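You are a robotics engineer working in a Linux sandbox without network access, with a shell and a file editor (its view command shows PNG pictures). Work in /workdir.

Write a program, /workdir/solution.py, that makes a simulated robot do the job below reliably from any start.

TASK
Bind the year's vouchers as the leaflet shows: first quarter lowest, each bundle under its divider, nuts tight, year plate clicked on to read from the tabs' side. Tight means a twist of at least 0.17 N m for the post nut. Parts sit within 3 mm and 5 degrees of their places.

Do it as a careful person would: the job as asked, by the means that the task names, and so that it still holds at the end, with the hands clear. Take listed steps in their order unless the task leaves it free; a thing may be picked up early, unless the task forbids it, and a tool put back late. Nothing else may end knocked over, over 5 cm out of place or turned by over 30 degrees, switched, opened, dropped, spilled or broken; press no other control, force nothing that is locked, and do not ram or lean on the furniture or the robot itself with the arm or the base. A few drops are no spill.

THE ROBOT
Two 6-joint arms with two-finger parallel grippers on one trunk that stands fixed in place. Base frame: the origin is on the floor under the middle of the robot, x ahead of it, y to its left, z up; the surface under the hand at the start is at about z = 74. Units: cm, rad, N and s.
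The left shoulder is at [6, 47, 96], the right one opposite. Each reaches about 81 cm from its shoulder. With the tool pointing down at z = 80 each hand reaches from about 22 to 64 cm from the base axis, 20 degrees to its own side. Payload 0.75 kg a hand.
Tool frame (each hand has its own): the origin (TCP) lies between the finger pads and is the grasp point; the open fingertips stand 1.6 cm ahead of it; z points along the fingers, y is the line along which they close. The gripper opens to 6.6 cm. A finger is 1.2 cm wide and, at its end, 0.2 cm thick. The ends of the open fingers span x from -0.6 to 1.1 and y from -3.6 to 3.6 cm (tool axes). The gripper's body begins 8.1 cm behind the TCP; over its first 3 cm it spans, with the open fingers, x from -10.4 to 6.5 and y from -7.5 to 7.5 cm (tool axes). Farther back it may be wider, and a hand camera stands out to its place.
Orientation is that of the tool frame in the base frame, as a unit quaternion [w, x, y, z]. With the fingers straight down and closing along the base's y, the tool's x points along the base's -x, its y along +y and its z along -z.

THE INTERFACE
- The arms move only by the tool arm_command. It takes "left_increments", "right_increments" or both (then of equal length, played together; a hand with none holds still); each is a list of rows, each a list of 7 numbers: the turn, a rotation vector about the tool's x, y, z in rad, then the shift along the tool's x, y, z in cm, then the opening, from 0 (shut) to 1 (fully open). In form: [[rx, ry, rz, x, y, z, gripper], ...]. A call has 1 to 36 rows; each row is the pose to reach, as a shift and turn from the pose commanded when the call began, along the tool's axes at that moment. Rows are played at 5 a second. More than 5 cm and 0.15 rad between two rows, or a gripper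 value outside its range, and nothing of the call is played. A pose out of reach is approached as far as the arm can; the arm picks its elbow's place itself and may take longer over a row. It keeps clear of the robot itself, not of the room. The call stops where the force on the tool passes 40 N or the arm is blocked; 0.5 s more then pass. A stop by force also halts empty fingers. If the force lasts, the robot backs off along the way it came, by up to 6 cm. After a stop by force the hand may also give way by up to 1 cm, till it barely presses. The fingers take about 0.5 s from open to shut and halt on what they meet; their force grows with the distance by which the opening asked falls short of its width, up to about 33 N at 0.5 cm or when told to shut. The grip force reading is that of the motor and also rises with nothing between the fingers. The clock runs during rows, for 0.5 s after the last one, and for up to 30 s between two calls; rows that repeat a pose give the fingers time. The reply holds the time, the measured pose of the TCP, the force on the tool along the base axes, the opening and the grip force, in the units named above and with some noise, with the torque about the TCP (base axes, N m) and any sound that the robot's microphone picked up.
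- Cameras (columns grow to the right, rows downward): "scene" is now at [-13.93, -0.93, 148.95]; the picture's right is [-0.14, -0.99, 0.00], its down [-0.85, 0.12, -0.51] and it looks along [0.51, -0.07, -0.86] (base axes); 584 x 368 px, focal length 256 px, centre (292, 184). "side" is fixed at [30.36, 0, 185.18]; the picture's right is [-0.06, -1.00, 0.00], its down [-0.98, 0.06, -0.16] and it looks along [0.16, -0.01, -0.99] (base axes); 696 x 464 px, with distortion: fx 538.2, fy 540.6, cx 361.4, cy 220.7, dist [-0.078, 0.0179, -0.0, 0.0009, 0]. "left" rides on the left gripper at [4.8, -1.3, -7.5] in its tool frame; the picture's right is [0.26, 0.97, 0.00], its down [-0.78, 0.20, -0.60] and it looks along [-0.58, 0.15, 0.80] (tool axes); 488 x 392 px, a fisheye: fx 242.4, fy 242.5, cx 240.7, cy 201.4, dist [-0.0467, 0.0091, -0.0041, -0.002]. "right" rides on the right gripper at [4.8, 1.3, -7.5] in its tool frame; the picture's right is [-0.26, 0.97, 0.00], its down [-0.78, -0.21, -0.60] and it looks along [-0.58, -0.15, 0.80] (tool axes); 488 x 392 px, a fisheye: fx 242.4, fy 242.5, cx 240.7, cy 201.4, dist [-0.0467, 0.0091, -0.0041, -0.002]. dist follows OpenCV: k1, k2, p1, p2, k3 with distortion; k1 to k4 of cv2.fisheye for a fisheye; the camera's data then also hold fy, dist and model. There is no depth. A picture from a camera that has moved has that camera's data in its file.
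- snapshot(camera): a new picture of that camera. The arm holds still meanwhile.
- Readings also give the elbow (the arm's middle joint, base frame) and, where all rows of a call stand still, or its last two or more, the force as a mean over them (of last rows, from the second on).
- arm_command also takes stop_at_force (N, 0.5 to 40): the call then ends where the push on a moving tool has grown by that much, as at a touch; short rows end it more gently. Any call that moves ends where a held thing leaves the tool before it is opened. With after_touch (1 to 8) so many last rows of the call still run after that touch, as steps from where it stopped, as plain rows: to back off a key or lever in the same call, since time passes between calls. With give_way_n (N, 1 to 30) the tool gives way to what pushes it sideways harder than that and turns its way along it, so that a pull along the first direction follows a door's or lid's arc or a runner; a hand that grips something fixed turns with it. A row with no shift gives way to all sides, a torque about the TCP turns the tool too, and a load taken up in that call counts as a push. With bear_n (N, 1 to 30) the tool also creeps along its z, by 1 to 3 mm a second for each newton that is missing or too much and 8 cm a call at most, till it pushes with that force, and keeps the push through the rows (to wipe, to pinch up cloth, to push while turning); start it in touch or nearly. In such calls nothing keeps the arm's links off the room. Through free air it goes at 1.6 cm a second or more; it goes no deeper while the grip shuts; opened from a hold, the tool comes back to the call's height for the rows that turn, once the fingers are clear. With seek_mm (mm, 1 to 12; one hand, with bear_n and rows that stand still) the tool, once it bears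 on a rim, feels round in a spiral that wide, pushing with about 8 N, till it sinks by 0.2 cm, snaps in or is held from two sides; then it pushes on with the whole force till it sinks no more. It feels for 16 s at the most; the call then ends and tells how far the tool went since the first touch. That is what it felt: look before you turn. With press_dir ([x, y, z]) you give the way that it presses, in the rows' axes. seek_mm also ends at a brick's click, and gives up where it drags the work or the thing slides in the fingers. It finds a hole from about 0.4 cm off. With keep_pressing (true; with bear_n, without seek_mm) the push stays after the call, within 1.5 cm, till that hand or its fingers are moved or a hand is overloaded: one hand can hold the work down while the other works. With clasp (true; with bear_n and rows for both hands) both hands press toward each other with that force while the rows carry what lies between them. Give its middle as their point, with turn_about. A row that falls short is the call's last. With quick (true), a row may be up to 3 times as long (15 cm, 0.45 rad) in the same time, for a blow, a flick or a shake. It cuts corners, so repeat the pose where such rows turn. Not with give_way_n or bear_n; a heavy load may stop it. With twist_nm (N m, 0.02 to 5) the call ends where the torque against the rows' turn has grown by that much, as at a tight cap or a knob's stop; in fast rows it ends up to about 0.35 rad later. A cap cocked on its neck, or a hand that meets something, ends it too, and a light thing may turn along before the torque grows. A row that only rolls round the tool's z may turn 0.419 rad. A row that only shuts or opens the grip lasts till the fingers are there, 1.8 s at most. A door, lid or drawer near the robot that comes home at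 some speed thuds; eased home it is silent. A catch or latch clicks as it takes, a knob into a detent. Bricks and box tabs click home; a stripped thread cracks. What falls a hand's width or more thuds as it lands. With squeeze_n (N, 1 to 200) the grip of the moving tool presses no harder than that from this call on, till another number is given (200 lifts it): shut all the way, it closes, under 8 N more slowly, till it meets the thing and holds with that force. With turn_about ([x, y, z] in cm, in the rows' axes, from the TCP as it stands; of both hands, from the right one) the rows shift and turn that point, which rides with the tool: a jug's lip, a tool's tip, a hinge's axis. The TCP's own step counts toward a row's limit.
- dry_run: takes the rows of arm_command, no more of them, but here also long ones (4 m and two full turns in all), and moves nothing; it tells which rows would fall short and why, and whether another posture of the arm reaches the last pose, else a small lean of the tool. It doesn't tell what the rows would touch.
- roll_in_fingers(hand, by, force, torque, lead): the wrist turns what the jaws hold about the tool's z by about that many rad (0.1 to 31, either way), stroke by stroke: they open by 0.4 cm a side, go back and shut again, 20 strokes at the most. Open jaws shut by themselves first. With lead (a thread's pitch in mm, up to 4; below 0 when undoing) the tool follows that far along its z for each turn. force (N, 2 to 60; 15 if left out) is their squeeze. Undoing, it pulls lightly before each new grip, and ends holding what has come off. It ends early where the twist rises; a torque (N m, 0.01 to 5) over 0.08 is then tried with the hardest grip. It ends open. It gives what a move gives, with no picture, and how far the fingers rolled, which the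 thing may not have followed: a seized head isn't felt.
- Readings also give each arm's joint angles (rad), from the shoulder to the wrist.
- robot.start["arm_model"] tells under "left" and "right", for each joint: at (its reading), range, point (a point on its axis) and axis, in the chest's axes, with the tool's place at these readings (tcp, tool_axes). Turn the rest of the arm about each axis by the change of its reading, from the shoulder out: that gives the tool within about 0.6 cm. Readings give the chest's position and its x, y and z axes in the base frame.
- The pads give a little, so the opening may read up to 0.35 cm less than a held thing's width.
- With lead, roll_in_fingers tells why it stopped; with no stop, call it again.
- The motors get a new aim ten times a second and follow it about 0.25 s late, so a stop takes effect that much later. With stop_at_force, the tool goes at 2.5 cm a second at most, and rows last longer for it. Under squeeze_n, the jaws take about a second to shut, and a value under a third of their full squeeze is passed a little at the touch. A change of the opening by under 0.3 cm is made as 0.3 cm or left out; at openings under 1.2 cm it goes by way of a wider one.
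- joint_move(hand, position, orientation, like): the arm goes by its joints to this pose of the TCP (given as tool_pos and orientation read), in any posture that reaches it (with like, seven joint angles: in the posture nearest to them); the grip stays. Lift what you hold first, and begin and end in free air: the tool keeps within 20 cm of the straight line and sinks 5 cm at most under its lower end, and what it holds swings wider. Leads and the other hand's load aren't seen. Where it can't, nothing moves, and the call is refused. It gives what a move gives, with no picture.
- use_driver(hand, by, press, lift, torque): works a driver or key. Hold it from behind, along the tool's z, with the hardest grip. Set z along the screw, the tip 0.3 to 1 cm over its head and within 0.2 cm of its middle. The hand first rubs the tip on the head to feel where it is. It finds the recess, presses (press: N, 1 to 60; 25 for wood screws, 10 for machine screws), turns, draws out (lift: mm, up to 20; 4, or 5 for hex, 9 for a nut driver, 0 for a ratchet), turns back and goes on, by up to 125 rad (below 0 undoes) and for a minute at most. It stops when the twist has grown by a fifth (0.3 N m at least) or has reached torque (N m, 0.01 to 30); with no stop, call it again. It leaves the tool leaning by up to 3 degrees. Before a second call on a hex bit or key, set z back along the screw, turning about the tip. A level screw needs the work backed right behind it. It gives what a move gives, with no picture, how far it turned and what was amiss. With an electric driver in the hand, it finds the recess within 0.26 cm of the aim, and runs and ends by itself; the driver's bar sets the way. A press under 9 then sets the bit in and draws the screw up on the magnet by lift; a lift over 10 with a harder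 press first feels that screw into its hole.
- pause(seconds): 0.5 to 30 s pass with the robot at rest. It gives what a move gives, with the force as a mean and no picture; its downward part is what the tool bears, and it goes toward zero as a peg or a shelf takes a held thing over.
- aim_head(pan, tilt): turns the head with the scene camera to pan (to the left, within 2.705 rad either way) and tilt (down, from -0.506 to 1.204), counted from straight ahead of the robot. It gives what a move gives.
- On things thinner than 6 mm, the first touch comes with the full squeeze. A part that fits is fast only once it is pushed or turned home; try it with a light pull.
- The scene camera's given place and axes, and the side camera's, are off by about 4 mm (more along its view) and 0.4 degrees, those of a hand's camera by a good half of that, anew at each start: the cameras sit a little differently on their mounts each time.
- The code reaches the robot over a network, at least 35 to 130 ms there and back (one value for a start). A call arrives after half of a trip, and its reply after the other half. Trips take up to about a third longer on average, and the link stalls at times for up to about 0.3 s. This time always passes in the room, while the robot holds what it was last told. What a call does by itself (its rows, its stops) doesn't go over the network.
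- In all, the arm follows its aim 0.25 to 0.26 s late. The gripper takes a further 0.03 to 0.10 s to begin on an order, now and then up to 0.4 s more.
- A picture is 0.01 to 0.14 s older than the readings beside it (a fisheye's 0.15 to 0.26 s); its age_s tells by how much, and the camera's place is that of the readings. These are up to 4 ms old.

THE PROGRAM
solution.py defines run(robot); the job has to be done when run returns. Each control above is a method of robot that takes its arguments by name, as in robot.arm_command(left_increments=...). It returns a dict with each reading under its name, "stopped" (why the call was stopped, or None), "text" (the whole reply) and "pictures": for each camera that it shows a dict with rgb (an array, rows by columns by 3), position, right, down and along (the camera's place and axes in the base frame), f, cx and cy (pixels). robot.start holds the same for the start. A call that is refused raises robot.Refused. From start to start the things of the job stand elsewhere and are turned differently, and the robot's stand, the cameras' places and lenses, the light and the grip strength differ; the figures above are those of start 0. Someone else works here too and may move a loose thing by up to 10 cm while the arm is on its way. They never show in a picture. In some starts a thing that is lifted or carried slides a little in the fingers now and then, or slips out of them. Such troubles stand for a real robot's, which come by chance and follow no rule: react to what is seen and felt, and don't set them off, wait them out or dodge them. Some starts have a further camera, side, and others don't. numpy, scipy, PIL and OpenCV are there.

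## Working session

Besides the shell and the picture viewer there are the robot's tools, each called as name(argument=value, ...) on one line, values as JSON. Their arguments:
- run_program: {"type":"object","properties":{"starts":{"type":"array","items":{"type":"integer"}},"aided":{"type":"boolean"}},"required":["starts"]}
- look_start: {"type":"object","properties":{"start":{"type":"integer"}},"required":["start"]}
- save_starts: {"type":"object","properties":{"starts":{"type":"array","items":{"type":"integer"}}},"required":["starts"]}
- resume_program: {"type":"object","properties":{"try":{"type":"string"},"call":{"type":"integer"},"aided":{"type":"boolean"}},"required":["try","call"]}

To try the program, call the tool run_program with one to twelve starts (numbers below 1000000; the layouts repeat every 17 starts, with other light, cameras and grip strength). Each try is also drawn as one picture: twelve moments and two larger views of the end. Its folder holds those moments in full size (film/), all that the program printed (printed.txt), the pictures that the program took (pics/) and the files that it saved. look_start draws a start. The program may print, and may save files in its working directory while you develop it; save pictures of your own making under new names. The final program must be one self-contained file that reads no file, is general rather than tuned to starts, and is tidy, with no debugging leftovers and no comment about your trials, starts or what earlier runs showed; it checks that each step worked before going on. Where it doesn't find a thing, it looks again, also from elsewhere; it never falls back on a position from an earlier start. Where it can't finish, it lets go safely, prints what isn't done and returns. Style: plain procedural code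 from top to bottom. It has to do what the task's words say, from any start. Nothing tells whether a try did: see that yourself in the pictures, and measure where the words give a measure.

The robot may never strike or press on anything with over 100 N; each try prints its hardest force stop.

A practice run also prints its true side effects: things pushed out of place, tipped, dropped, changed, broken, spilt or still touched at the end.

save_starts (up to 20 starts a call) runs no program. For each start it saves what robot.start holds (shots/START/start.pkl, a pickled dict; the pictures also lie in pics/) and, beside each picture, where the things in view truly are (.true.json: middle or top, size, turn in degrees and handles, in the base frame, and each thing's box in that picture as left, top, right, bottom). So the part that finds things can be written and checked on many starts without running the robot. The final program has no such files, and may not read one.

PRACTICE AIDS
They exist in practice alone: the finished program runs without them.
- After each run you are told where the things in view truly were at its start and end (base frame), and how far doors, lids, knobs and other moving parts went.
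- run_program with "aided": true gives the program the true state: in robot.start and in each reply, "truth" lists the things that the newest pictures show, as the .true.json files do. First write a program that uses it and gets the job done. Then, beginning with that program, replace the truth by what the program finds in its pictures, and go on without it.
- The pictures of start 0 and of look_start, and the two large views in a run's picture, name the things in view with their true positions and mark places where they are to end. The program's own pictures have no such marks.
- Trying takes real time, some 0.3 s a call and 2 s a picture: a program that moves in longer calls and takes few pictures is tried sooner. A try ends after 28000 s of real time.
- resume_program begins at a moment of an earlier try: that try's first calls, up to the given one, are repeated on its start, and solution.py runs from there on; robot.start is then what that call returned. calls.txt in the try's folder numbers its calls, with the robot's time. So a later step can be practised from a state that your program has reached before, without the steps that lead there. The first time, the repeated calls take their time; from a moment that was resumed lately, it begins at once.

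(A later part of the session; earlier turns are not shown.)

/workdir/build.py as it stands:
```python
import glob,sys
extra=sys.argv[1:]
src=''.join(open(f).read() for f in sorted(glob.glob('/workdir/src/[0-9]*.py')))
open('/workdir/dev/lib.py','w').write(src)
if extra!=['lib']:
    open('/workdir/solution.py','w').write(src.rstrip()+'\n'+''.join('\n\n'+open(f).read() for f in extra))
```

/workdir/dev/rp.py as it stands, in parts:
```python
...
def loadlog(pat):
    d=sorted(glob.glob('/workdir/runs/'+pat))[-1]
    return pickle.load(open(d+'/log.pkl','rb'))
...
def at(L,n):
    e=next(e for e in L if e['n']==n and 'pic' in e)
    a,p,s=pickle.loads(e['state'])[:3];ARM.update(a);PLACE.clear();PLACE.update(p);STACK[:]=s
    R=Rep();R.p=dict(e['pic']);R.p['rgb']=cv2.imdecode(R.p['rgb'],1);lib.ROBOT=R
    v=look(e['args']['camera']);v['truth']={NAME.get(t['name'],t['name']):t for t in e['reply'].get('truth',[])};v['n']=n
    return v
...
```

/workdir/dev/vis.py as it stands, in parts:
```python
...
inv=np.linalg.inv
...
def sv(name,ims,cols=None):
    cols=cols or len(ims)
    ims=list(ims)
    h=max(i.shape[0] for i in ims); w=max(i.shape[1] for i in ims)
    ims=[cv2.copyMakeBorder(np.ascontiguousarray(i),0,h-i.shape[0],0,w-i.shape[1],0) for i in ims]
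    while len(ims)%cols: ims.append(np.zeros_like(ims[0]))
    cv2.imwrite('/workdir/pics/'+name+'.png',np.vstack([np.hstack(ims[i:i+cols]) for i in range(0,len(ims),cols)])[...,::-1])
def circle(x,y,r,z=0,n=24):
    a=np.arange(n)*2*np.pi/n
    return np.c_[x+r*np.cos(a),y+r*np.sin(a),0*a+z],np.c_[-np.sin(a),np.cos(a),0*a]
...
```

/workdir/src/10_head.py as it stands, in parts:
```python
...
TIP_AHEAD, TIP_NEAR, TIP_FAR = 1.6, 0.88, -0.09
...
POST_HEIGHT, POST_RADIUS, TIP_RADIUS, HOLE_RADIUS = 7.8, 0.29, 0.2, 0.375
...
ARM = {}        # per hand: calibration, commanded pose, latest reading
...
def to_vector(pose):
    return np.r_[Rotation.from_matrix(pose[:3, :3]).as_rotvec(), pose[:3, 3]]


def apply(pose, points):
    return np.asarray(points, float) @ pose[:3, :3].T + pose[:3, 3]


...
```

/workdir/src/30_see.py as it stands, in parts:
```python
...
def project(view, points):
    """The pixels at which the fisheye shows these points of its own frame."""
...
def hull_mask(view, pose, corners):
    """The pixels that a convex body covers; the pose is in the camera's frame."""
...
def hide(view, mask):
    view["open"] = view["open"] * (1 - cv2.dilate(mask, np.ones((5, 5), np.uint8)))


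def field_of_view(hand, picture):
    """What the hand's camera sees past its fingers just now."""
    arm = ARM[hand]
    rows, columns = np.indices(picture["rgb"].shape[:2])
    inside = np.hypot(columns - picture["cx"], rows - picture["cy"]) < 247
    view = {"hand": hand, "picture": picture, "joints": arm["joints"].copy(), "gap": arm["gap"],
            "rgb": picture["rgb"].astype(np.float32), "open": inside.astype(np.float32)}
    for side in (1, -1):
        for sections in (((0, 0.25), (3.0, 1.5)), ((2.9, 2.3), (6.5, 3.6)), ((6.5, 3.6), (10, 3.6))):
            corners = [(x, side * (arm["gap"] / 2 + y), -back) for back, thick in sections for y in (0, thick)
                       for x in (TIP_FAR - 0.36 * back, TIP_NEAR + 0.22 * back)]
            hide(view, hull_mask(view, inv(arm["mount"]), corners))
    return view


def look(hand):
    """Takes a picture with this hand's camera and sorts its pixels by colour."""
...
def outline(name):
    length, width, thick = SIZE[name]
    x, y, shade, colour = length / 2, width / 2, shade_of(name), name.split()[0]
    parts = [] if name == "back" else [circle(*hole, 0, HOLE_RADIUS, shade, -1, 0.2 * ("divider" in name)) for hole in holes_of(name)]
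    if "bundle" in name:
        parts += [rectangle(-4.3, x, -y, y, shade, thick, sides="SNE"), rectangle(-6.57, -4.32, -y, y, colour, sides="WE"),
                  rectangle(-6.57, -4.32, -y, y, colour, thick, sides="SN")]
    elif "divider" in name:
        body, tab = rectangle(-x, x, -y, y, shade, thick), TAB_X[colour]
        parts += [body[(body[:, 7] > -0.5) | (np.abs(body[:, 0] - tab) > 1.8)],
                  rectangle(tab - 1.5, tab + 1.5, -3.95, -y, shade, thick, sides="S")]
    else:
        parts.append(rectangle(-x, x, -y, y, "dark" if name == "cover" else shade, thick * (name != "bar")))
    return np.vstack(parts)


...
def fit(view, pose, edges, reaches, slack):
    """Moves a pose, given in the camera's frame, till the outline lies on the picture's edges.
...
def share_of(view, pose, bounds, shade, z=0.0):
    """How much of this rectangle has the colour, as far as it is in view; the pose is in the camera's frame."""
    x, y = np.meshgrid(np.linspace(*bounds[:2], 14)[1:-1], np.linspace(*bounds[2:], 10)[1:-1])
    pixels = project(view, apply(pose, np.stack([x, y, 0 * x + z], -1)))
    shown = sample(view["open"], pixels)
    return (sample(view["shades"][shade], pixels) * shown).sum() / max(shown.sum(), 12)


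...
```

```bash
cd /workdir; cat src/60_handle.py src/70_mount.py src/80_run.py dev/logger.py dev/exp5.py dev/nt.sh dev/lg.py dev/sh.py dev/rp.py
```

```text
# ---------------------------------------------------------------- taking and putting down

def squeeze_for(name):
    return 10 if "divider" in name else 25


def holds(hand):
    return ARM[hand]["opening"] == 0 and ARM[hand]["gap"] > 1


def check_hold(view, name):
    """Notes how the picture shows the part to sit in the fingers, and hides it in the picture."""
    arm = ARM[view["hand"]]
    if not holds(view["hand"]):
        raise Trouble(f"the {name} has left the fingers")
    expected = inv(arm["mount"]) @ arm["held"]
    slips = [flat(), flat(z=0.4), frame(turn(1, 0.2)), frame(turn(1, -0.2)), flat(x=0.6), flat(x=-0.6)]
    for guess in [inv(arm["mount"]) @ slip @ arm["held"] for slip in slips]:
        if name in NUTS:
            pose = fit_nut(view, guess, (0.03, 0.03, 0.001, 1, 1, 0.1))
        elif name == "plate":
            pose, likeness = fit_plate(view, guess, (0.03, 0.1, 0.1, 1, 1, 0.1))
            pose = pose if likeness > 0.8 else None
        else:
            sighting = fit_part(view, name, guess, slack=(0.01, 0.2, 0.2, 2, 1, 1) if name == "bar" else LOOSE)
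            pose = sighting and sighting["pose"]
        if pose is not None:
            arm["held"] = arm["mount"] @ pose
            hide(view, hull_mask(view, pose, corners_of(name)))
            return apart(expected, pose)
    raise Trouble(f"the {name} does not sit in the fingers as it should")


def confirm_place(hand, name):
    """Looks at a part once more. False if it isn't where it was thought to be."""
    last, pose = PLACE[name], sight(look(hand), name)
    if pose is None:
        locate(name)
        return False
    PLACE[name] = pose
    return apart(last, pose)[0] < 1.2 and (apart(last, pose)[1] < 0.15 or name in NUTS)


def take(hand, name, grip, width):
    """Takes a part up, after two looks at it. False if it has to be planned anew."""
    use(hand)
    travel(hand, at_height(PLACE[name] @ grip, CLEAR))
    set_grip(hand, FULL_OPENING)
    if not confirm_place(hand, name):
        return False
    follow(hand, line(true_pose(hand), raised(PLACE[name] @ grip, 3.0), 1.5))
    if not confirm_place(hand, name):
        return False
    goal = PLACE[name] @ grip
    if opening_for(width) < FULL_OPENING:
        set_grip(hand, opening_for(width))
    settle(hand, raised(goal, 0.6 - grip[2, 3]))
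    lower(hand, goal)
    gap = set_grip(hand, 0, squeeze_for(name))
    if not width - 0.6 < gap < width + 0.3:
        set_grip(hand, opening_for(width))
        raise Trouble(f"the fingers missed the {name}")
    ARM[hand]["held"] = inv(true_pose(hand)) @ PLACE[name]
    forget_mark(name)
    rise(hand)
    return True


def let_go(hand):
    set_grip(hand, opening_for(ARM[hand]["gap"]))
    ARM[hand].pop("held", None)
    rise(hand)


def put_down(hand, name, goal):
    arm = ARM[hand]
    travel(hand, at_height(goal @ inv(arm["held"]), CLEAR))
    check_hold(look(hand), name)
    pose = goal @ inv(arm["held"])
    pose = at_height(pose, max(pose[2, 3], TABLE + 0.1))
    follow(hand, line(true_pose(hand), raised(pose, 2.5), 1.5))
    settle(hand, raised(pose, 0.8), 0.25)
    lower(hand, pose)
    let_go(hand)
    PLACE[name] = goal


def bear_down(hand, path, force):
    """Moves along these poses while pressing straight down."""
    down = true_pose(hand)[:3, :3].T @ (0, 0, -1)
    reply = follow(hand, path, bear_n=force, press_dir=down.tolist())
    lose_aim(hand)
    return reply


def drag(name, hand, start, end, shift):
    """Pulls a part over the table with the fingertips on its top."""
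    use(hand)
    travel(hand, at_height(start, CLEAR))
    set_grip(hand, FULL_OPENING)
    planned = PLACE[name]
    if not confirm_place(hand, name):
        return
    start, end = (flat(*(PLACE[name] - planned)[:3, 3]) @ pose for pose in (start, end))
    set_grip(hand, 0, 10)
    follow(hand, line(true_pose(hand), raised(start, 3), 1.5))
    settle(hand, raised(start, 0.5), 0.25)
    forget_mark(name)
    lift = true_pose(hand)[2, 3] - start[2, 3]
    bear_down(hand, [raised(pose, lift) for pose in [start] * 7 + line(start, end, 0.65)], 3)
    PLACE[name] = shift @ PLACE[name]
    rise(hand)
    set_grip(hand, FULL_OPENING)
    confirm_place(hand, name)


def fetch(name, suits):
    """Gets a part into a hand, in a grip that suits, if need be by way of a handier place. Returns the hand."""
    if name not in PLACE:
        locate(name, "cover" if name == "bar" else None)
    for _ in range(10):
        options = pickups(name, PLACE[name])
        if direct := next((option for option in options if suits(*option[:2])), None):
            if take(direct[0], name, *direct[1:]):
                return direct[0]
            continue
        for hand, grip, width in options[:4]:
            if (place := staging_place(name, hand, grip, suits)) is not None:
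                if take(hand, name, grip, width):
                    put_down(hand, name, place)
                break
        else:
            ways = drags(name, suits)
            if not ways:
                break
            drag(name, *ways[0])
    raise Trouble(f"the {name} can't be taken")

# ---------------------------------------------------------------- the steps of the job

def set_out_binder(name):
    """Moves the binder's back to where both hands reach it pointing down."""
    goal, blockers = binder_places()[0]
    hand = fetch("back", lambda hand, grip: can_place(hand, grip, goal))
    put_down(hand, "back", goal)
    if not confirm_place(hand, "back"):
        raise Trouble("the binder is not where it was put")


def hover_over_posts(hand, name):
    """The hand's pose with the held part just over the posts' tips."""
    goal = mounting_pose(name, hand, inv(ARM[hand]["held"]))
    return at_height(goal, PLACE["back"][2, 3] + POST_HEIGHT + SIZE[name][2] + 0.3) @ inv(ARM[hand]["held"])


def aim_at_posts(hand, name, rank):
    """Measures the posts and the held part in one picture, and brings the part just over the tips."""
    for rank in range(rank, rank + 4):
        points = apply(PLACE["back"], [(*post, z) for post in POSTS for z in np.linspace(max(stack_height(), 3), POST_HEIGHT, 4)])
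        travel(hand, viewpoint(hand, name, hover_over_posts(hand, name), points, rank))
        view = look(hand)
        check_hold(view, name)
        back = find_posts(view, levelled(PLACE["back"]), stack_height())
        note('posts', name, rank, np.array(DBG), None if back is None else to_vector(inv(PLACE['back']) @ back)[2:] * [57, 10, 10, 10])
        if back is not None:
            PLACE["back"] = back
            break
        if (back := sight(view, "back")) is not None:
            PLACE["back"] = back
    else:
        raise Trouble("the posts can't be made out")
    follow(hand, line(true_pose(hand), raised(hover_over_posts(hand, name), 2), 1.5))
    for _ in range(3):
        settle(hand, hover_over_posts(hand, name), 0.05)
        slip, twist = check_hold(look(hand), name)
        note('hover', slip, twist, to_vector(inv(hover_over_posts(hand, name)) @ true_pose(hand)) * [57, 57, 57, 10, 10, 10])
        if slip + 3 * twist < 0.06:
            return


def goes_over_posts(hand, name):
    """Feels down from the hover. True if both holes sink well below the tips, without a push."""
    arm = ARM[hand]
    for step in (1.3, 0.6):
        follow(hand, line(true_pose(hand), raised(true_pose(hand), -step), 0.4))
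        slip = check_hold(look(hand), name)
        holes = apply(true_pose(hand) @ arm["held"], [(*hole, -SIZE[name][2]) for hole in holes_of(name)])
        depth = PLACE["back"][2, 3] + POST_HEIGHT - holes[:, 2].max() - GIVE * max(arm["force"][2], 0)
        note('in', np.array(slip), holes[:, 2] - PLACE["back"][2, 3] - POST_HEIGHT, arm['force'], depth)
        if depth > 0.55 or arm["force"][2] > 8 or slip[0] + 3 * slip[1] > 0.25:
            break
    return depth > 0.55


def thread(hand, name):
    """Lowers the held layer over the posts and lets it go on the stack."""
    arm = ARM[hand]
    for attempt in range(5):
        aim_at_posts(hand, name, attempt % 3)
        if goes_over_posts(hand, name):
            break
        rise(hand)
    else:
        raise Trouble(f"the {name} does not go over the posts")
    end = mounting_pose(name, hand, inv(arm["held"])) @ inv(arm["held"])
    lower(hand, at_height(end, max(end[2, 3], PLACE["back"][2, 3] + stack_height() + 0.15)))
    note('down', arm['force'], to_vector(inv(end) @ true_pose(hand)) * [57, 57, 57, 10, 10, 10])
    let_go(hand)


def is_seated(view, name):
    """Whether the picture shows the layer in its place on the binder, whose place is then noted anew."""
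    goal = PLACE["back"] @ seat(name)
    pose = sight_flat(view, name, goal, goal[:2, 3], 4)
    note('seated', name, None if pose is None else to_vector(inv(goal) @ pose) * [57, 57, 57, 10, 10, 10])
    if pose is None or tilt_of(pose) > 0.05 or abs(pose[2, 3] - goal[2, 3]) > 0.35 or apart(goal, pose)[0] > 2.5:
        return False
    if name != "bar":
        PLACE["back"] = levelled(pose @ inv(seat(name)), PLACE["back"][2, 3])
    return name == "bar" or apart(goal, pose)[1] < 0.4


def add_layer(name):
    hand = fetch(name, lambda hand, grip: can_mount(name, hand, grip))
    thread(hand, name)
    set_grip(hand, FULL_OPENING)
    if not is_seated(look(hand), name):
        raise Trouble(f"the {name} is not seen on the stack")

# ---------------------------------------------------------------- the whole job

def free_hands(name):
    """Puts down what a hand still holds, opens the fingers and lifts them clear."""
    for hand in HANDS:
        arm = ARM[hand]
        if "held" in arm:
            last = true_pose(hand) @ arm["held"]
            PLACE[name] = levelled(last, resting_height(name))
            if holds(hand):
                rise(hand)
                if (place := staging_place(name, hand, inv(arm["held"]))) is not None:
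                    put_down(hand, name, place)
        let_go(hand)


def recover(name):
    """Clears up after a step that failed. True if the part has come to its place after all."""
    free_hands(name)
    if name != "back" and norm((PLACE[name] - PLACE["back"])[:2, 3]) < 14:
        locate("back")
        hand = "left" if PLACE["back"][1, 3] > 0 else "right"
        if is_seated(look(hand), name):
            return True
    locate(name)
    return False


def carry_out(step, name):
    for _ in range(6):
        try:
            return step(name)
        except Trouble as trouble:
            note('RECOVER', trouble)
            if recover(name):
                return
    raise Trouble(f"the {name} could not be put in its place")
import pickle as _pk, time as _tm, traceback as _tb, copy as _cp
_NAME={'binder back':'back','binder cover':'cover','clamp bar':'bar','post nut':'nut','year plate':'plate',**{c+' voucher bundle':c+' bundle' for c in COLOURS},**{o+' quarter divider':c+' divider' for o,c in zip(('first','second','third','fourth'),COLOURS)}}
_LOG=[];_NOTE=open('notes.txt','w');_T0=_tm.time();_N=[0];TRUTH={}
np.set_printoptions(precision=2,suppress=True,linewidth=200)
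def note(*a):
    print('[%d]'%_N[0],*[round(float(x),3) if isinstance(x,(float,np.floating)) else x for x in a],file=_NOTE,flush=True)
def short(T): return np.r_[T[:3,3],np.degrees([yaw_of(T),tilt_of(T)])]
class Proxy:
    def __init__(s,r): s.r=r;s.start=r.start;s.Refused=r.Refused
    def __getattr__(s,n):
        f=getattr(s.r,n)
        def g(**k):
            try: rep=f(**k)
            except s.r.Refused as e:
                note('REFUSED',n,str(e)[:300]);raise
            _N[0]+=1
            e={'n':_N[0],'call':n,'args':k,'reply':{a:b for a,b in rep.items() if a!='pictures'},'where':[f.name for f in _tb.extract_stack()[:-1]][-6:]}
            if n=='snapshot':
                p=dict(rep['pictures'][k['camera']]);p['rgb']=cv2.imencode('.png',p['rgb'])[1];e['pic']=p
                e['state']=_pk.dumps(({h:{k:v for k,v in a.items() if k!='lens'} for h,a in ARM.items()},PLACE,STACK))
                for t in rep.get('truth',[]): TRUTH[_NAME.get(t['name'],t['name'])]=t
            if rep.get('stopped'): note('STOPPED',n,rep['stopped'])
            _LOG.append(e);return rep
        return g
def checkpoint(label):
    _pk.dump((_N[0],ARM,PLACE,STACK,MARKS,RESTS,LEAFLET),open('ck_%s.pkl'%label.replace(' ','_'),'wb'));note('CHECKPOINT',label,'t=%d'%(_tm.time()-_T0))
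def restore(path):
    n,a,p,s,m,r,l=_pk.load(open(path,'rb'));LEAFLET[:]=l;_N[0]=n;ARM.update(a);PLACE.update(p);STACK[:]=s;MARKS[:]=m;RESTS[:]=r
def logged(body,robot):
    try: body(Proxy(robot))
    except Exception: note(_tb.format_exc());print(_tb.format_exc()[-120:])
    note('END t=%d cpu=%d'%(_tm.time()-_T0,_tm.process_time()))
    _pk.dump(_LOG,open('log.pkl','wb'))
def tr(n):
    t=TRUTH.get(n);return t and (t['centre'],t['yaw'],t['tilt'])
def _wrap(fn,show):
    f=globals()[fn]
    def g(*a,**k):
        try: r=f(*a,**k)
        except Trouble as e: note(fn,'TROUBLE',e);raise
        note(fn,*show(r,*a));return r
    globals()[fn]=g
_wrap('take',lambda r,h,n,g,w:(h,n,'lean %.2f off %.1f'%(np.arccos(-g[2,2]),g[0,3]),r,ARM[h]['gap'],short(PLACE[n])))
_wrap('put_down',lambda r,h,n,g:(h,n,short(g)))
_wrap('drag',lambda r,n,h,a,b,s:(h,n,s[:2,3],short(PLACE[n])))
_wrap('locate',lambda r,n,*a:(n,short(PLACE[n])))
def body(robot):
    wake(robot)
    survey();note(LEAFLET,[n for n in SIZE if n not in PLACE]);checkpoint('survey')
    carry_out(set_out_binder,'back');checkpoint('binder')
    for name in LAYERS:
        carry_out(add_layer,name);STACK.append(name);note(tr(name),tr('back'));checkpoint(name)
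def run(robot): logged(body,robot)
#!/bin/bash
# nt.sh pattern [from-call]
for d in /workdir/runs/$1; do echo "== $(basename $d)"; grep '^\[' $d/notes.txt | awk -v a=${2:-0} '{n=substr($1,2)+0; if(n>=a)print}' | grep -v "${3:-XXXX}" | sed 's/np.float64//g; s/  */ /g; s/\[ /[/g; s/the right arm was stopped: //; s/the left arm was stopped: //; s/; the commanded pose is now the measured one//' | cut -c1-150; done
import sys,glob,pickle,numpy as np
from scipy.spatial.transform import Rotation
d=sorted(glob.glob('/workdir/runs/'+sys.argv[1]))[-1];L=pickle.load(open(d+'/log.pkl','rb'));a,b=int(sys.argv[2]),int(sys.argv[3])
np.set_printoptions(precision=2,suppress=True,linewidth=200)
hand=None
for e in L:
    k=e['args'];r=e['reply']
    hand=k.get('hand') or k.get('camera') or ('left' if 'left_increments' in k else 'right' if 'right_increments' in k else hand)
    if a<=e['n']<=b and hand in('left','right') and 'time' in r:
        rows=k.get(hand+'_increments',[]);o={x:y for x,y in k.items() if 'incr' not in x and x not in('position','orientation','hand','camera','press_dir')}
        print(e['n'],hand[0],e['call'][:8],'/'.join(w for w in e['where'][-4:] if w not in('play','g')),len(rows) or '',np.array(rows[-1][3:]) if rows else '',o or '','t%.0f'%r['time'],np.array(r[hand+'_tool_pos']),'F',np.array(r[hand+'_force']),'gap',r[hand+'_finger_gap'],r[hand+'_grasp_force'],r.get('stopped') or '')
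        if len(sys.argv)>4: print('    ',[l for l in r['text'].split('\n') if not l.startswith(('left_','right_','chest','head','time'))])
from rp import *
ims=[]
for a in sys.argv[2:]:
    pat,ns=a.split(':');L=loadlog(pat)
    for n in ns.split(','): ims.append(show(at(L,int(n)),float(sys.argv[1])))
sv('a',ims,min(len(ims),int(3.3/float(sys.argv[1]))))
from t1 import *
import glob
def loadlog(pat):
    d=sorted(glob.glob('/workdir/runs/'+pat))[-1]
    return pickle.load(open(d+'/log.pkl','rb'))
class Rep:
    def snapshot(s,camera): return {'pictures':{camera:s.p}}
def at(L,n):
    e=next(e for e in L if e['n']==n and 'pic' in e)
    a,p,s=pickle.loads(e['state'])[:3];ARM.update(a);PLACE.clear();PLACE.update(p);STACK[:]=s
    R=Rep();R.p=dict(e['pic']);R.p['rgb']=cv2.imdecode(R.p['rgb'],1);lib.ROBOT=R
    v=look(e['args']['camera']);v['truth']={NAME.get(t['name'],t['name']):t for t in e['reply'].get('truth',[])};v['n']=n
    return v
def pics(L): return [(e['n'],e['where'][-4:-1]) for e in L if 'pic' in e]
def show(v,sc=1): 
    im=np.ascontiguousarray((255*(v['rgb']/255)**.7).astype(np.uint8)[::-1,::-1]);im=cv2.resize(im,None,fx=sc,fy=sc,interpolation=cv2.INTER_AREA if sc<1 else cv2.INTER_CUBIC)
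    cv2.putText(im,str(v['n']),(3,14),0,.5,(255,255,0),1);return im
```

```bash
cd /workdir; sed -n 270,286p src/30_see.py; cat dev/t1.py; nproc; free -g
```

```text
        spin = cv2.getRotationMatrix2D((middle, middle), np.degrees(yaw), 1)
        sums = {shade: cv2.integral(cv2.warpAffine(plan, spin, (size, size)), sdepth=cv2.CV_32F) for shade, plan in plans.items()}
        for name in names:
            score = 0
            for *bounds, shade, weight in patches(name):
                j0, j1, i0, i1 = (int((bound + rim) * scale + 1) for bound in bounds)
                total = sums[shade][i1:i1 + count] - sums[shade][i0:i0 + count]
                score = score + (total[:, j1:j1 + count] - total[:, j0:j0 + count]) * (weight / (i1 - i0) / (j1 - j0))
            _, best, _, (j, i) = cv2.minMaxLoc(score)
            matches[name].append((best, flat(*centre, yaw) @ flat(steps[j + rim * scale], steps[i + rim * scale])))
    for name in names:
        ranked = sorted(matches[name], key=lambda match: -match[0])
        matches[name] = ranked[:1] + [match for match in ranked if apart(match[1], ranked[0][1])[0] > 4][:1]
    return matches


def share_of(view, pose, bounds, shade, z=0.0):
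import lib,pickle,time,sys
from lib import *
from vis import sv
np.set_printoptions(precision=2,suppress=True,linewidth=220)
NAME={'binder back':'back','binder cover':'cover','clamp bar':'bar','post nut':'first nut','year plate':'plate',**{c+' voucher bundle':c+' bundle' for c in COLOURS},**{o+' quarter divider':c+' divider' for o,c in zip(('first','second','third','fourth'),COLOURS)}}
def tp(t):
    n=NAME[t['name']];T=flat(*t['centre'][:2],t['foot_top_z'][0]+SIZE[n][2],np.radians(t['yaw']))
    return T@flat(0,.55) if 'divider' in n else T
class Fake:
    def __init__(s,L): s.start=L[0]['r']
    def snapshot(s,camera): return {'pictures':{camera:s.l['pic']}}
def view(R,l):
    R.l=l;take_readings(l['r']);return look(l['cam'])
def load(s):
    L=[l for l in pickle.load(open(f'/workdir/runs/006_start{s}/log.pkl','rb')) if l['kind']=='pic']
    R=Fake(L);wake(R);return R,L
FL=['back']+LAYERS
if __name__=='__main__':
  for s in (0,18,36,54,72,90):
    R,L=load(s);t0=time.time()
    TR={NAME[t['name']]:tp(t) for l in L for t in l['truth'] if t['name'] in NAME}
    for h in HANDS:
        V=[view(R,l) for l in L if l['cam']==h and l['tag']=='survey']
        find_mount(V)
        for v in V:
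            S=search(v,FL)
            for n,x in S.items(): add_sighting(x,6,resting_height(n))
            calibrate(4)
    calibrate(6)
    print(s,round(time.time()-t0,1),[(m['name'][:7],len(m['sightings']),round(float(apart(m['pose'],TR[m['name']])[0]),1),int(57*apart(m['pose'],TR[m['name']])[1])) for m in MARKS],set(FL)-{m['name'] for m in MARKS})
    print('  ',[(ARM[h]['mount']-CAMERA_MOUNT[h])[:3,3]*10 for h in HANDS],ARM['left']['errors'][:6]*57.3,ARM['right']['errors'][:6]*57.3)
  ims=[]
  for l in [l for l in L if l['tag']=='grip'][1::3]:
    v=view(R,l);im=(255*(v['rgb']/255)**.6);im[...,2]+=60*(1-v['open']);ims.append(im.clip(0,255).astype(np.uint8)[::-1,::-1])
  sv('a',ims)
2
               total        used        free      shared  buff/cache   available
Mem:               3           0           3           0           0           3
Swap:              0           0           0
```

```bash
cd /workdir; dev/nt.sh '014_start9' 480; cd dev; python3 sh.py 1.5 014_start9:516,518
```

```text
== 014_start9
[486] hover 0.118 0.012 [-0.65 -0.03 0.35 -0.6 -0.33 0.98]
[490] hover 0.005 0.001 [0.11 0. 0.07 -0.14 -0.16 -0.14]
[492] in [0.01 0. ] [-0.82 -0.82] [0.5 -0.2 1.8] 0.767
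[493] down [-2. 8.4 15.9] [-0.05 -0.75 -0.39 -5.9 0.98 -7.74]
[498] seated cover [0. 0. -0.62 -0.69 0.24 0.57]
[498] ([27.6, -1.7, 80.5], 91.0, 0) ([27.7, -1.6, 78.1], 91.0, 0)
[498] CHECKPOINT cover t=1080
[514] take left bar lean 0.15 off -0.6 True 1.52 [64.64 24.07 75.75 1.56 0. ]
[516] RECOVER the bar does not sit in the fingers as it should
[518] put_down TROUBLE the bar does not sit in the fingers as it should
[518] Traceback (most recent call last):
[518] END t=1117 cpu=27
```

View /workdir/pics/a.png

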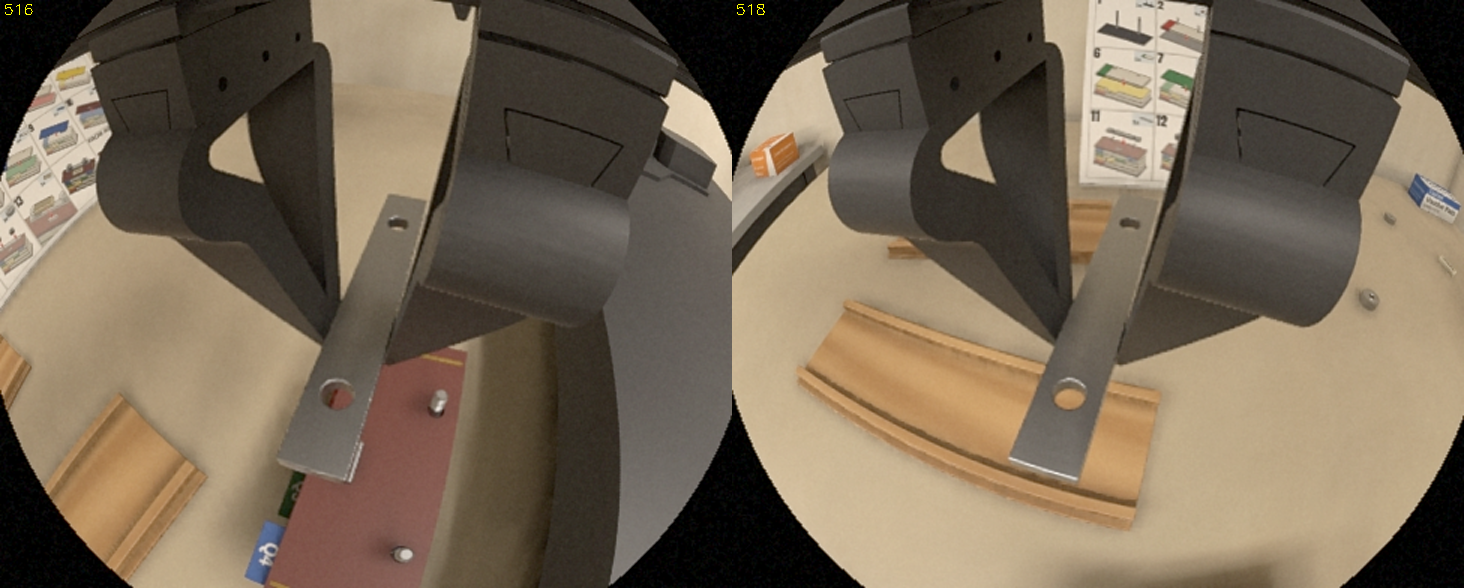

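```bash
cd /workdir; python3 build.py lib; cd dev; cat vis.py | head -74 | grep -n "def " ; cat > b4.py <<'E'
from rp import *
L=loadlog('014_start9');ims=[]
for n in (516,518):
    v=at(L,n);arm=ARM[v['hand']];g=inv(arm['mount'])@arm['held'];e=outline('bar');slack=(0.01, 0.2, 0.2, 2, 1, 1)
    for reaches in ((10,6,4,3,2.5,1.5,1.25),(2.9,2.5,1.5,1.25)):
        r=fit(v,g,e,reaches,slack);print(n,r['seen'],r['found'],to_vector(inv(g)@r['pose'])*[57,57,57,10,10,10],share_of(v,r['pose'],(-5.5,5.5,-.8,.8),'metal'))
    im=cv2.resize((255*(v['rgb']/255)**.7).astype(np.uint8),None,fx=2,fy=2)
    im[...,2]=np.clip(im[...,2]+50*(1-cv2.resize(v['open'],None,fx=2,fy=2)),0,255)
    for P,c in ((g,(255,0,0)),(r['pose'],(0,255,0))):
        for p in project(v,apply(P,e[:,:3])): cv2.circle(im,(int(2*p[0]+1),int(2*p[1]+1)),1,c,-1)
    ims.append(im[::-1,::-1][200:700,250:700]);ims.append(np.repeat((255*cv2.resize(v['shades']['metal'],None,fx=2,fy=2)).astype(np.uint8)[::-1,::-1][200:700,250:700,None],3,2))
sv('a',ims,4)
E
python3 b4.py
```

```text
5:def T_(R,p):
7:def camT(p): 
10:def ap(T,X): return np.asarray(X)@T[:3,:3].T+T[:3,3]
11:def ex(v): return T_(Rot.from_rotvec(v[:3]).as_matrix(),v[3:])
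12:def lg(T): return np.r_[Rot.from_matrix(T[:3,:3]).as_rotvec(),T[:3,3]]
13:def planar(x,y,z,yaw): return T_(Rot.from_euler('z',yaw).as_matrix(),[x,y,z])
15:def proj(p,X):
28:def rect(p,Tco,xr,yr,s,z=0):
33:def poly(P,n=0.3,z=0):
39:def box(w,h): return [(-w/2,-h/2),(w/2,-h/2),(w/2,h/2),(-w/2,h/2)]
40:def draw(im,p,T,X,c=(0,255,0),sc=1):
42:def sv(name,ims,cols=None):
49:def circle(x,y,r,z=0,n=24):
52:def efit(p,T,X,D,img,ok,reaches=(12,8,5,3,2,2),sign=None):
516 0.38636363636363635 0.9019607843137255 [-0.06  4.1   1.23 -0.58 -0.29 -1.08] 0.65007603
516 0.38636363636363635 0.9019607843137255 [-0.06  4.16  1.26 -0.61 -0.29 -1.06] 0.65058535
518 0.38636363636363635 0.8627450980392157 [ 0.12  4.52  1.64  0.45  0.35 -2.93] 0.58205754
518 0.38636363636363635 0.8627450980392157 [ 0.12  4.54  1.64  0.45  0.35 -2.94] 0.5822378
```

View /workdir/pics/a.png

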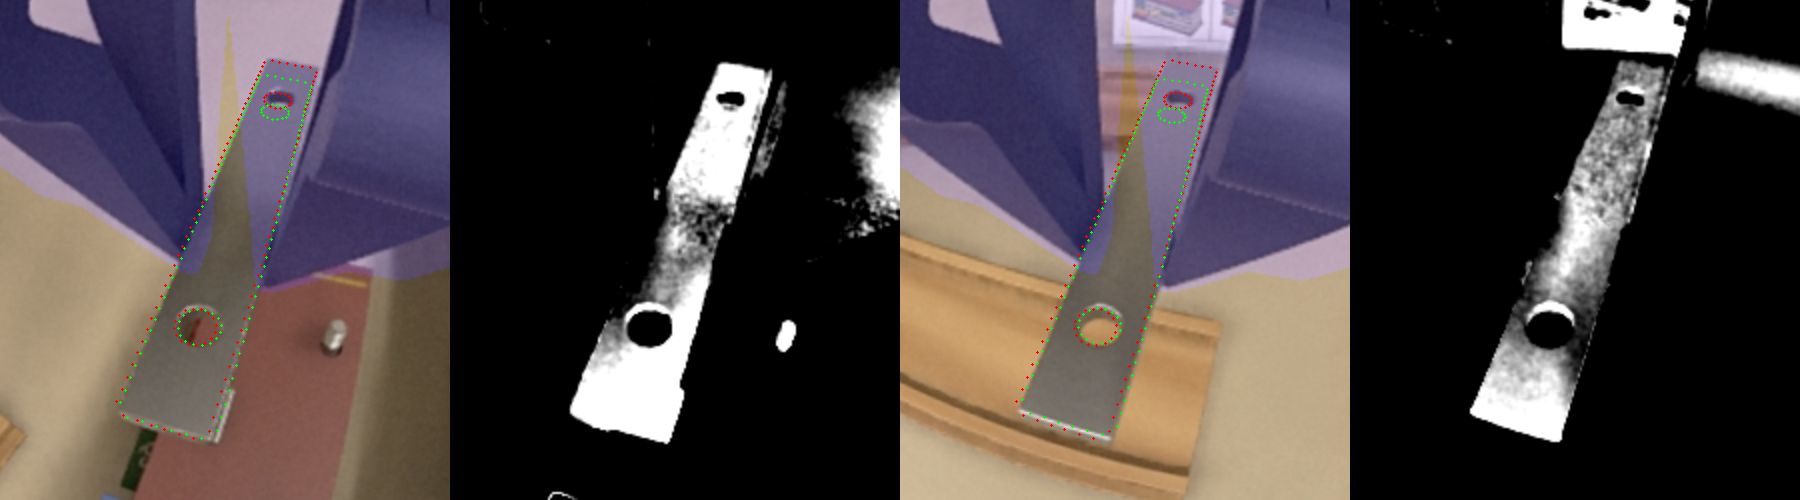

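```bash
cd /workdir; python3 - <<'E'
import re
p='src/30_see.py';s=open(p).read()
old=s[s.index("    for side in (1, -1):\n        for sections in"):s.index("    return view\n\n\ndef look(")]
new='''    sections = ((0, 0.25), (1.5, 0.9), (2.9, 1.5), (3.0, 2.3), (4.7, 3.0), (6.5, 3.6), (8, 3.6), (10, 3.6))
    for side in (1, -1):
        for piece in zip(sections, sections[1:]):
            corners = [(x, side * (arm["gap"] / 2 + y), -back) for back, thick in piece for y in (0.085 * back, thick)
                       for x in (TIP_FAR - 0.36 * back, TIP_NEAR + 0.22 * back)]
            hide(view, hull_mask(view, inv(arm["mount"]), corners))
'''
s=s.replace(old,new)
s=s.replace('''circle(*hole, 0, HOLE_RADIUS, shade, -1, 0.2 * ("divider" in name))''','''circle(*hole, 0, HOLE_RADIUS, shade, -1, thick * ("divider" in name or name == "bar"))''')
open(p,'w').write(s)
E
python3 build.py lib; cd dev; cat >> b4.py <<'E'
ims=[]
for pat,n in (('014_start9',516),('014_start9',498),('014_start9',492),('014_start9',121)):
    v=at(L,n);im=(255*(v['rgb']/255)**.6).astype(np.uint8)
    cs,_=cv2.findContours((v['open']>0.5).astype(np.uint8),cv2.RETR_LIST,cv2.CHAIN_APPROX_NONE);cv2.drawContours(im,cs,-1,(0,255,0),1);ims.append(im[::-1,::-1])
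sv('b',ims,4)
E
python3 b4.py
```

```text
516 0.6666666666666666 0.7727272727272727 [-0.09  0.04  0.08 -0.39 -0.92  1.1 ] 0.78112334
516 0.6666666666666666 0.7727272727272727 [-0.09  0.04  0.08 -0.39 -0.92  1.1 ] 0.7810643
518 0.6666666666666666 0.8295454545454546 [ 0.14 -0.39  0.09  0.3  -0.71  0.4 ] 0.62782824
518 0.6666666666666666 0.8295454545454546 [ 0.14 -0.39  0.08  0.3  -0.71  0.4 ] 0.62799585Traceback (most recent call last):
  File "/workdir/dev/b4.py", line 15, in <module>
    v=at(L,n);im=(255*(v['rgb']/255)**.6).astype(np.uint8)
  File "/workdir/dev/rp.py", line 9, in at
    e=next(e for e in L if e['n']==n and 'pic' in e)
StopIteration
```

View /workdir/pics/b.png

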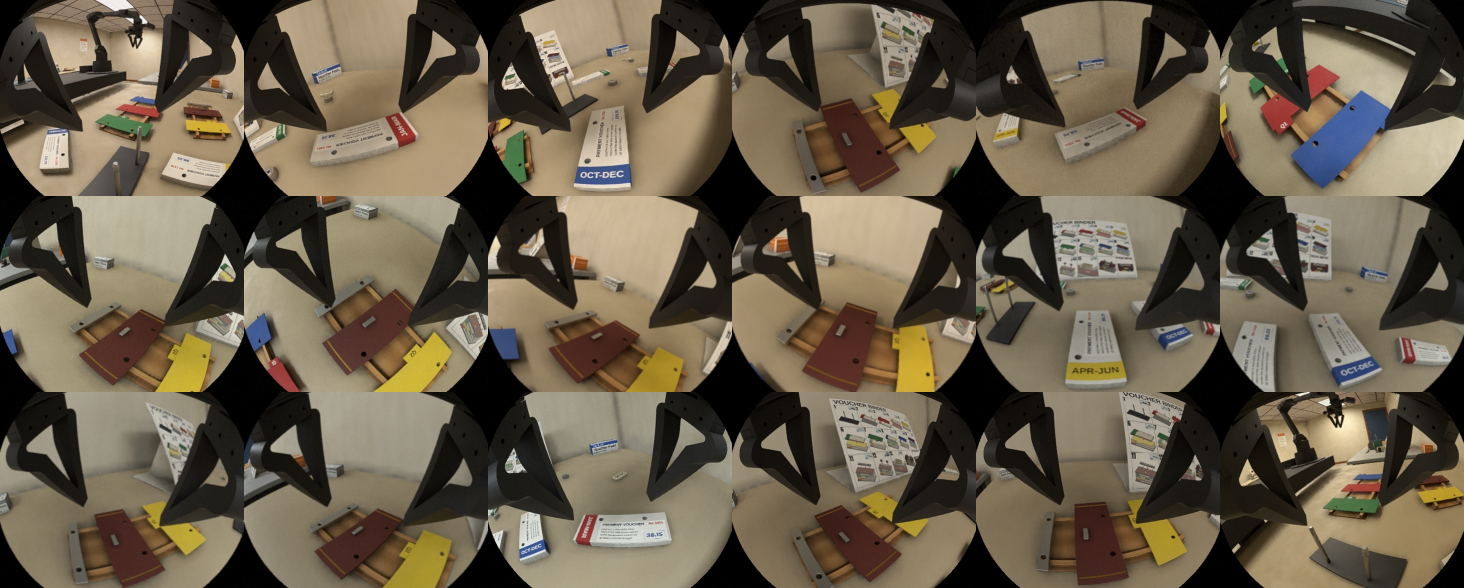

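View /workdir/pics/a.png

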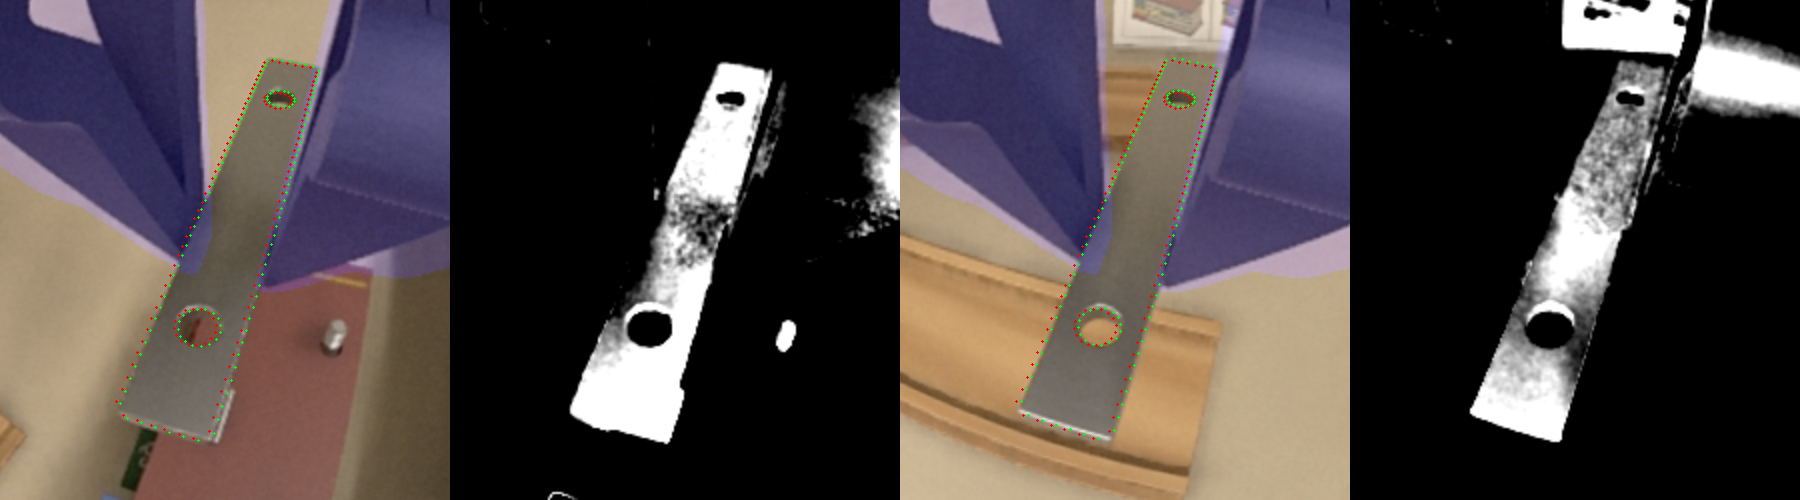

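```bash
cd /workdir/dev; cat > b5.py <<'E'
from rp import *
L=loadlog('014_start9');ims=[]
for n in (516,518):
    v=at(L,n);arm=ARM[v['hand']];g=inv(arm['mount'])@arm['held'];e=outline('bar');slack=(0.01, 0.2, 0.2, 2, 1, 1)
    r=fit(v,g,e,(10,6,4,3,2.5,1.5,1.25),slack);P=r['pose']
    x,y=np.meshgrid(np.arange(-6,6,1/120),np.arange(-1.2,1.2,1/120))
    px=project(v,apply(P,np.dstack([x,y,0*x]))).astype(np.float32)
    im=cv2.remap(v['rgb'],px[...,0],px[...,1],cv2.INTER_CUBIC);im=(255*(im.clip(0,255)/255)**.7).astype(np.uint8)
    for p in e[:,:2]: cv2.circle(im,(int((p[0]+6)*120),int((p[1]+1.2)*120)),1,(0,255,0),-1)
    ims.append(im)
sv('a',ims,1)
E
python3 b5.py
```

```text
(no output)
```

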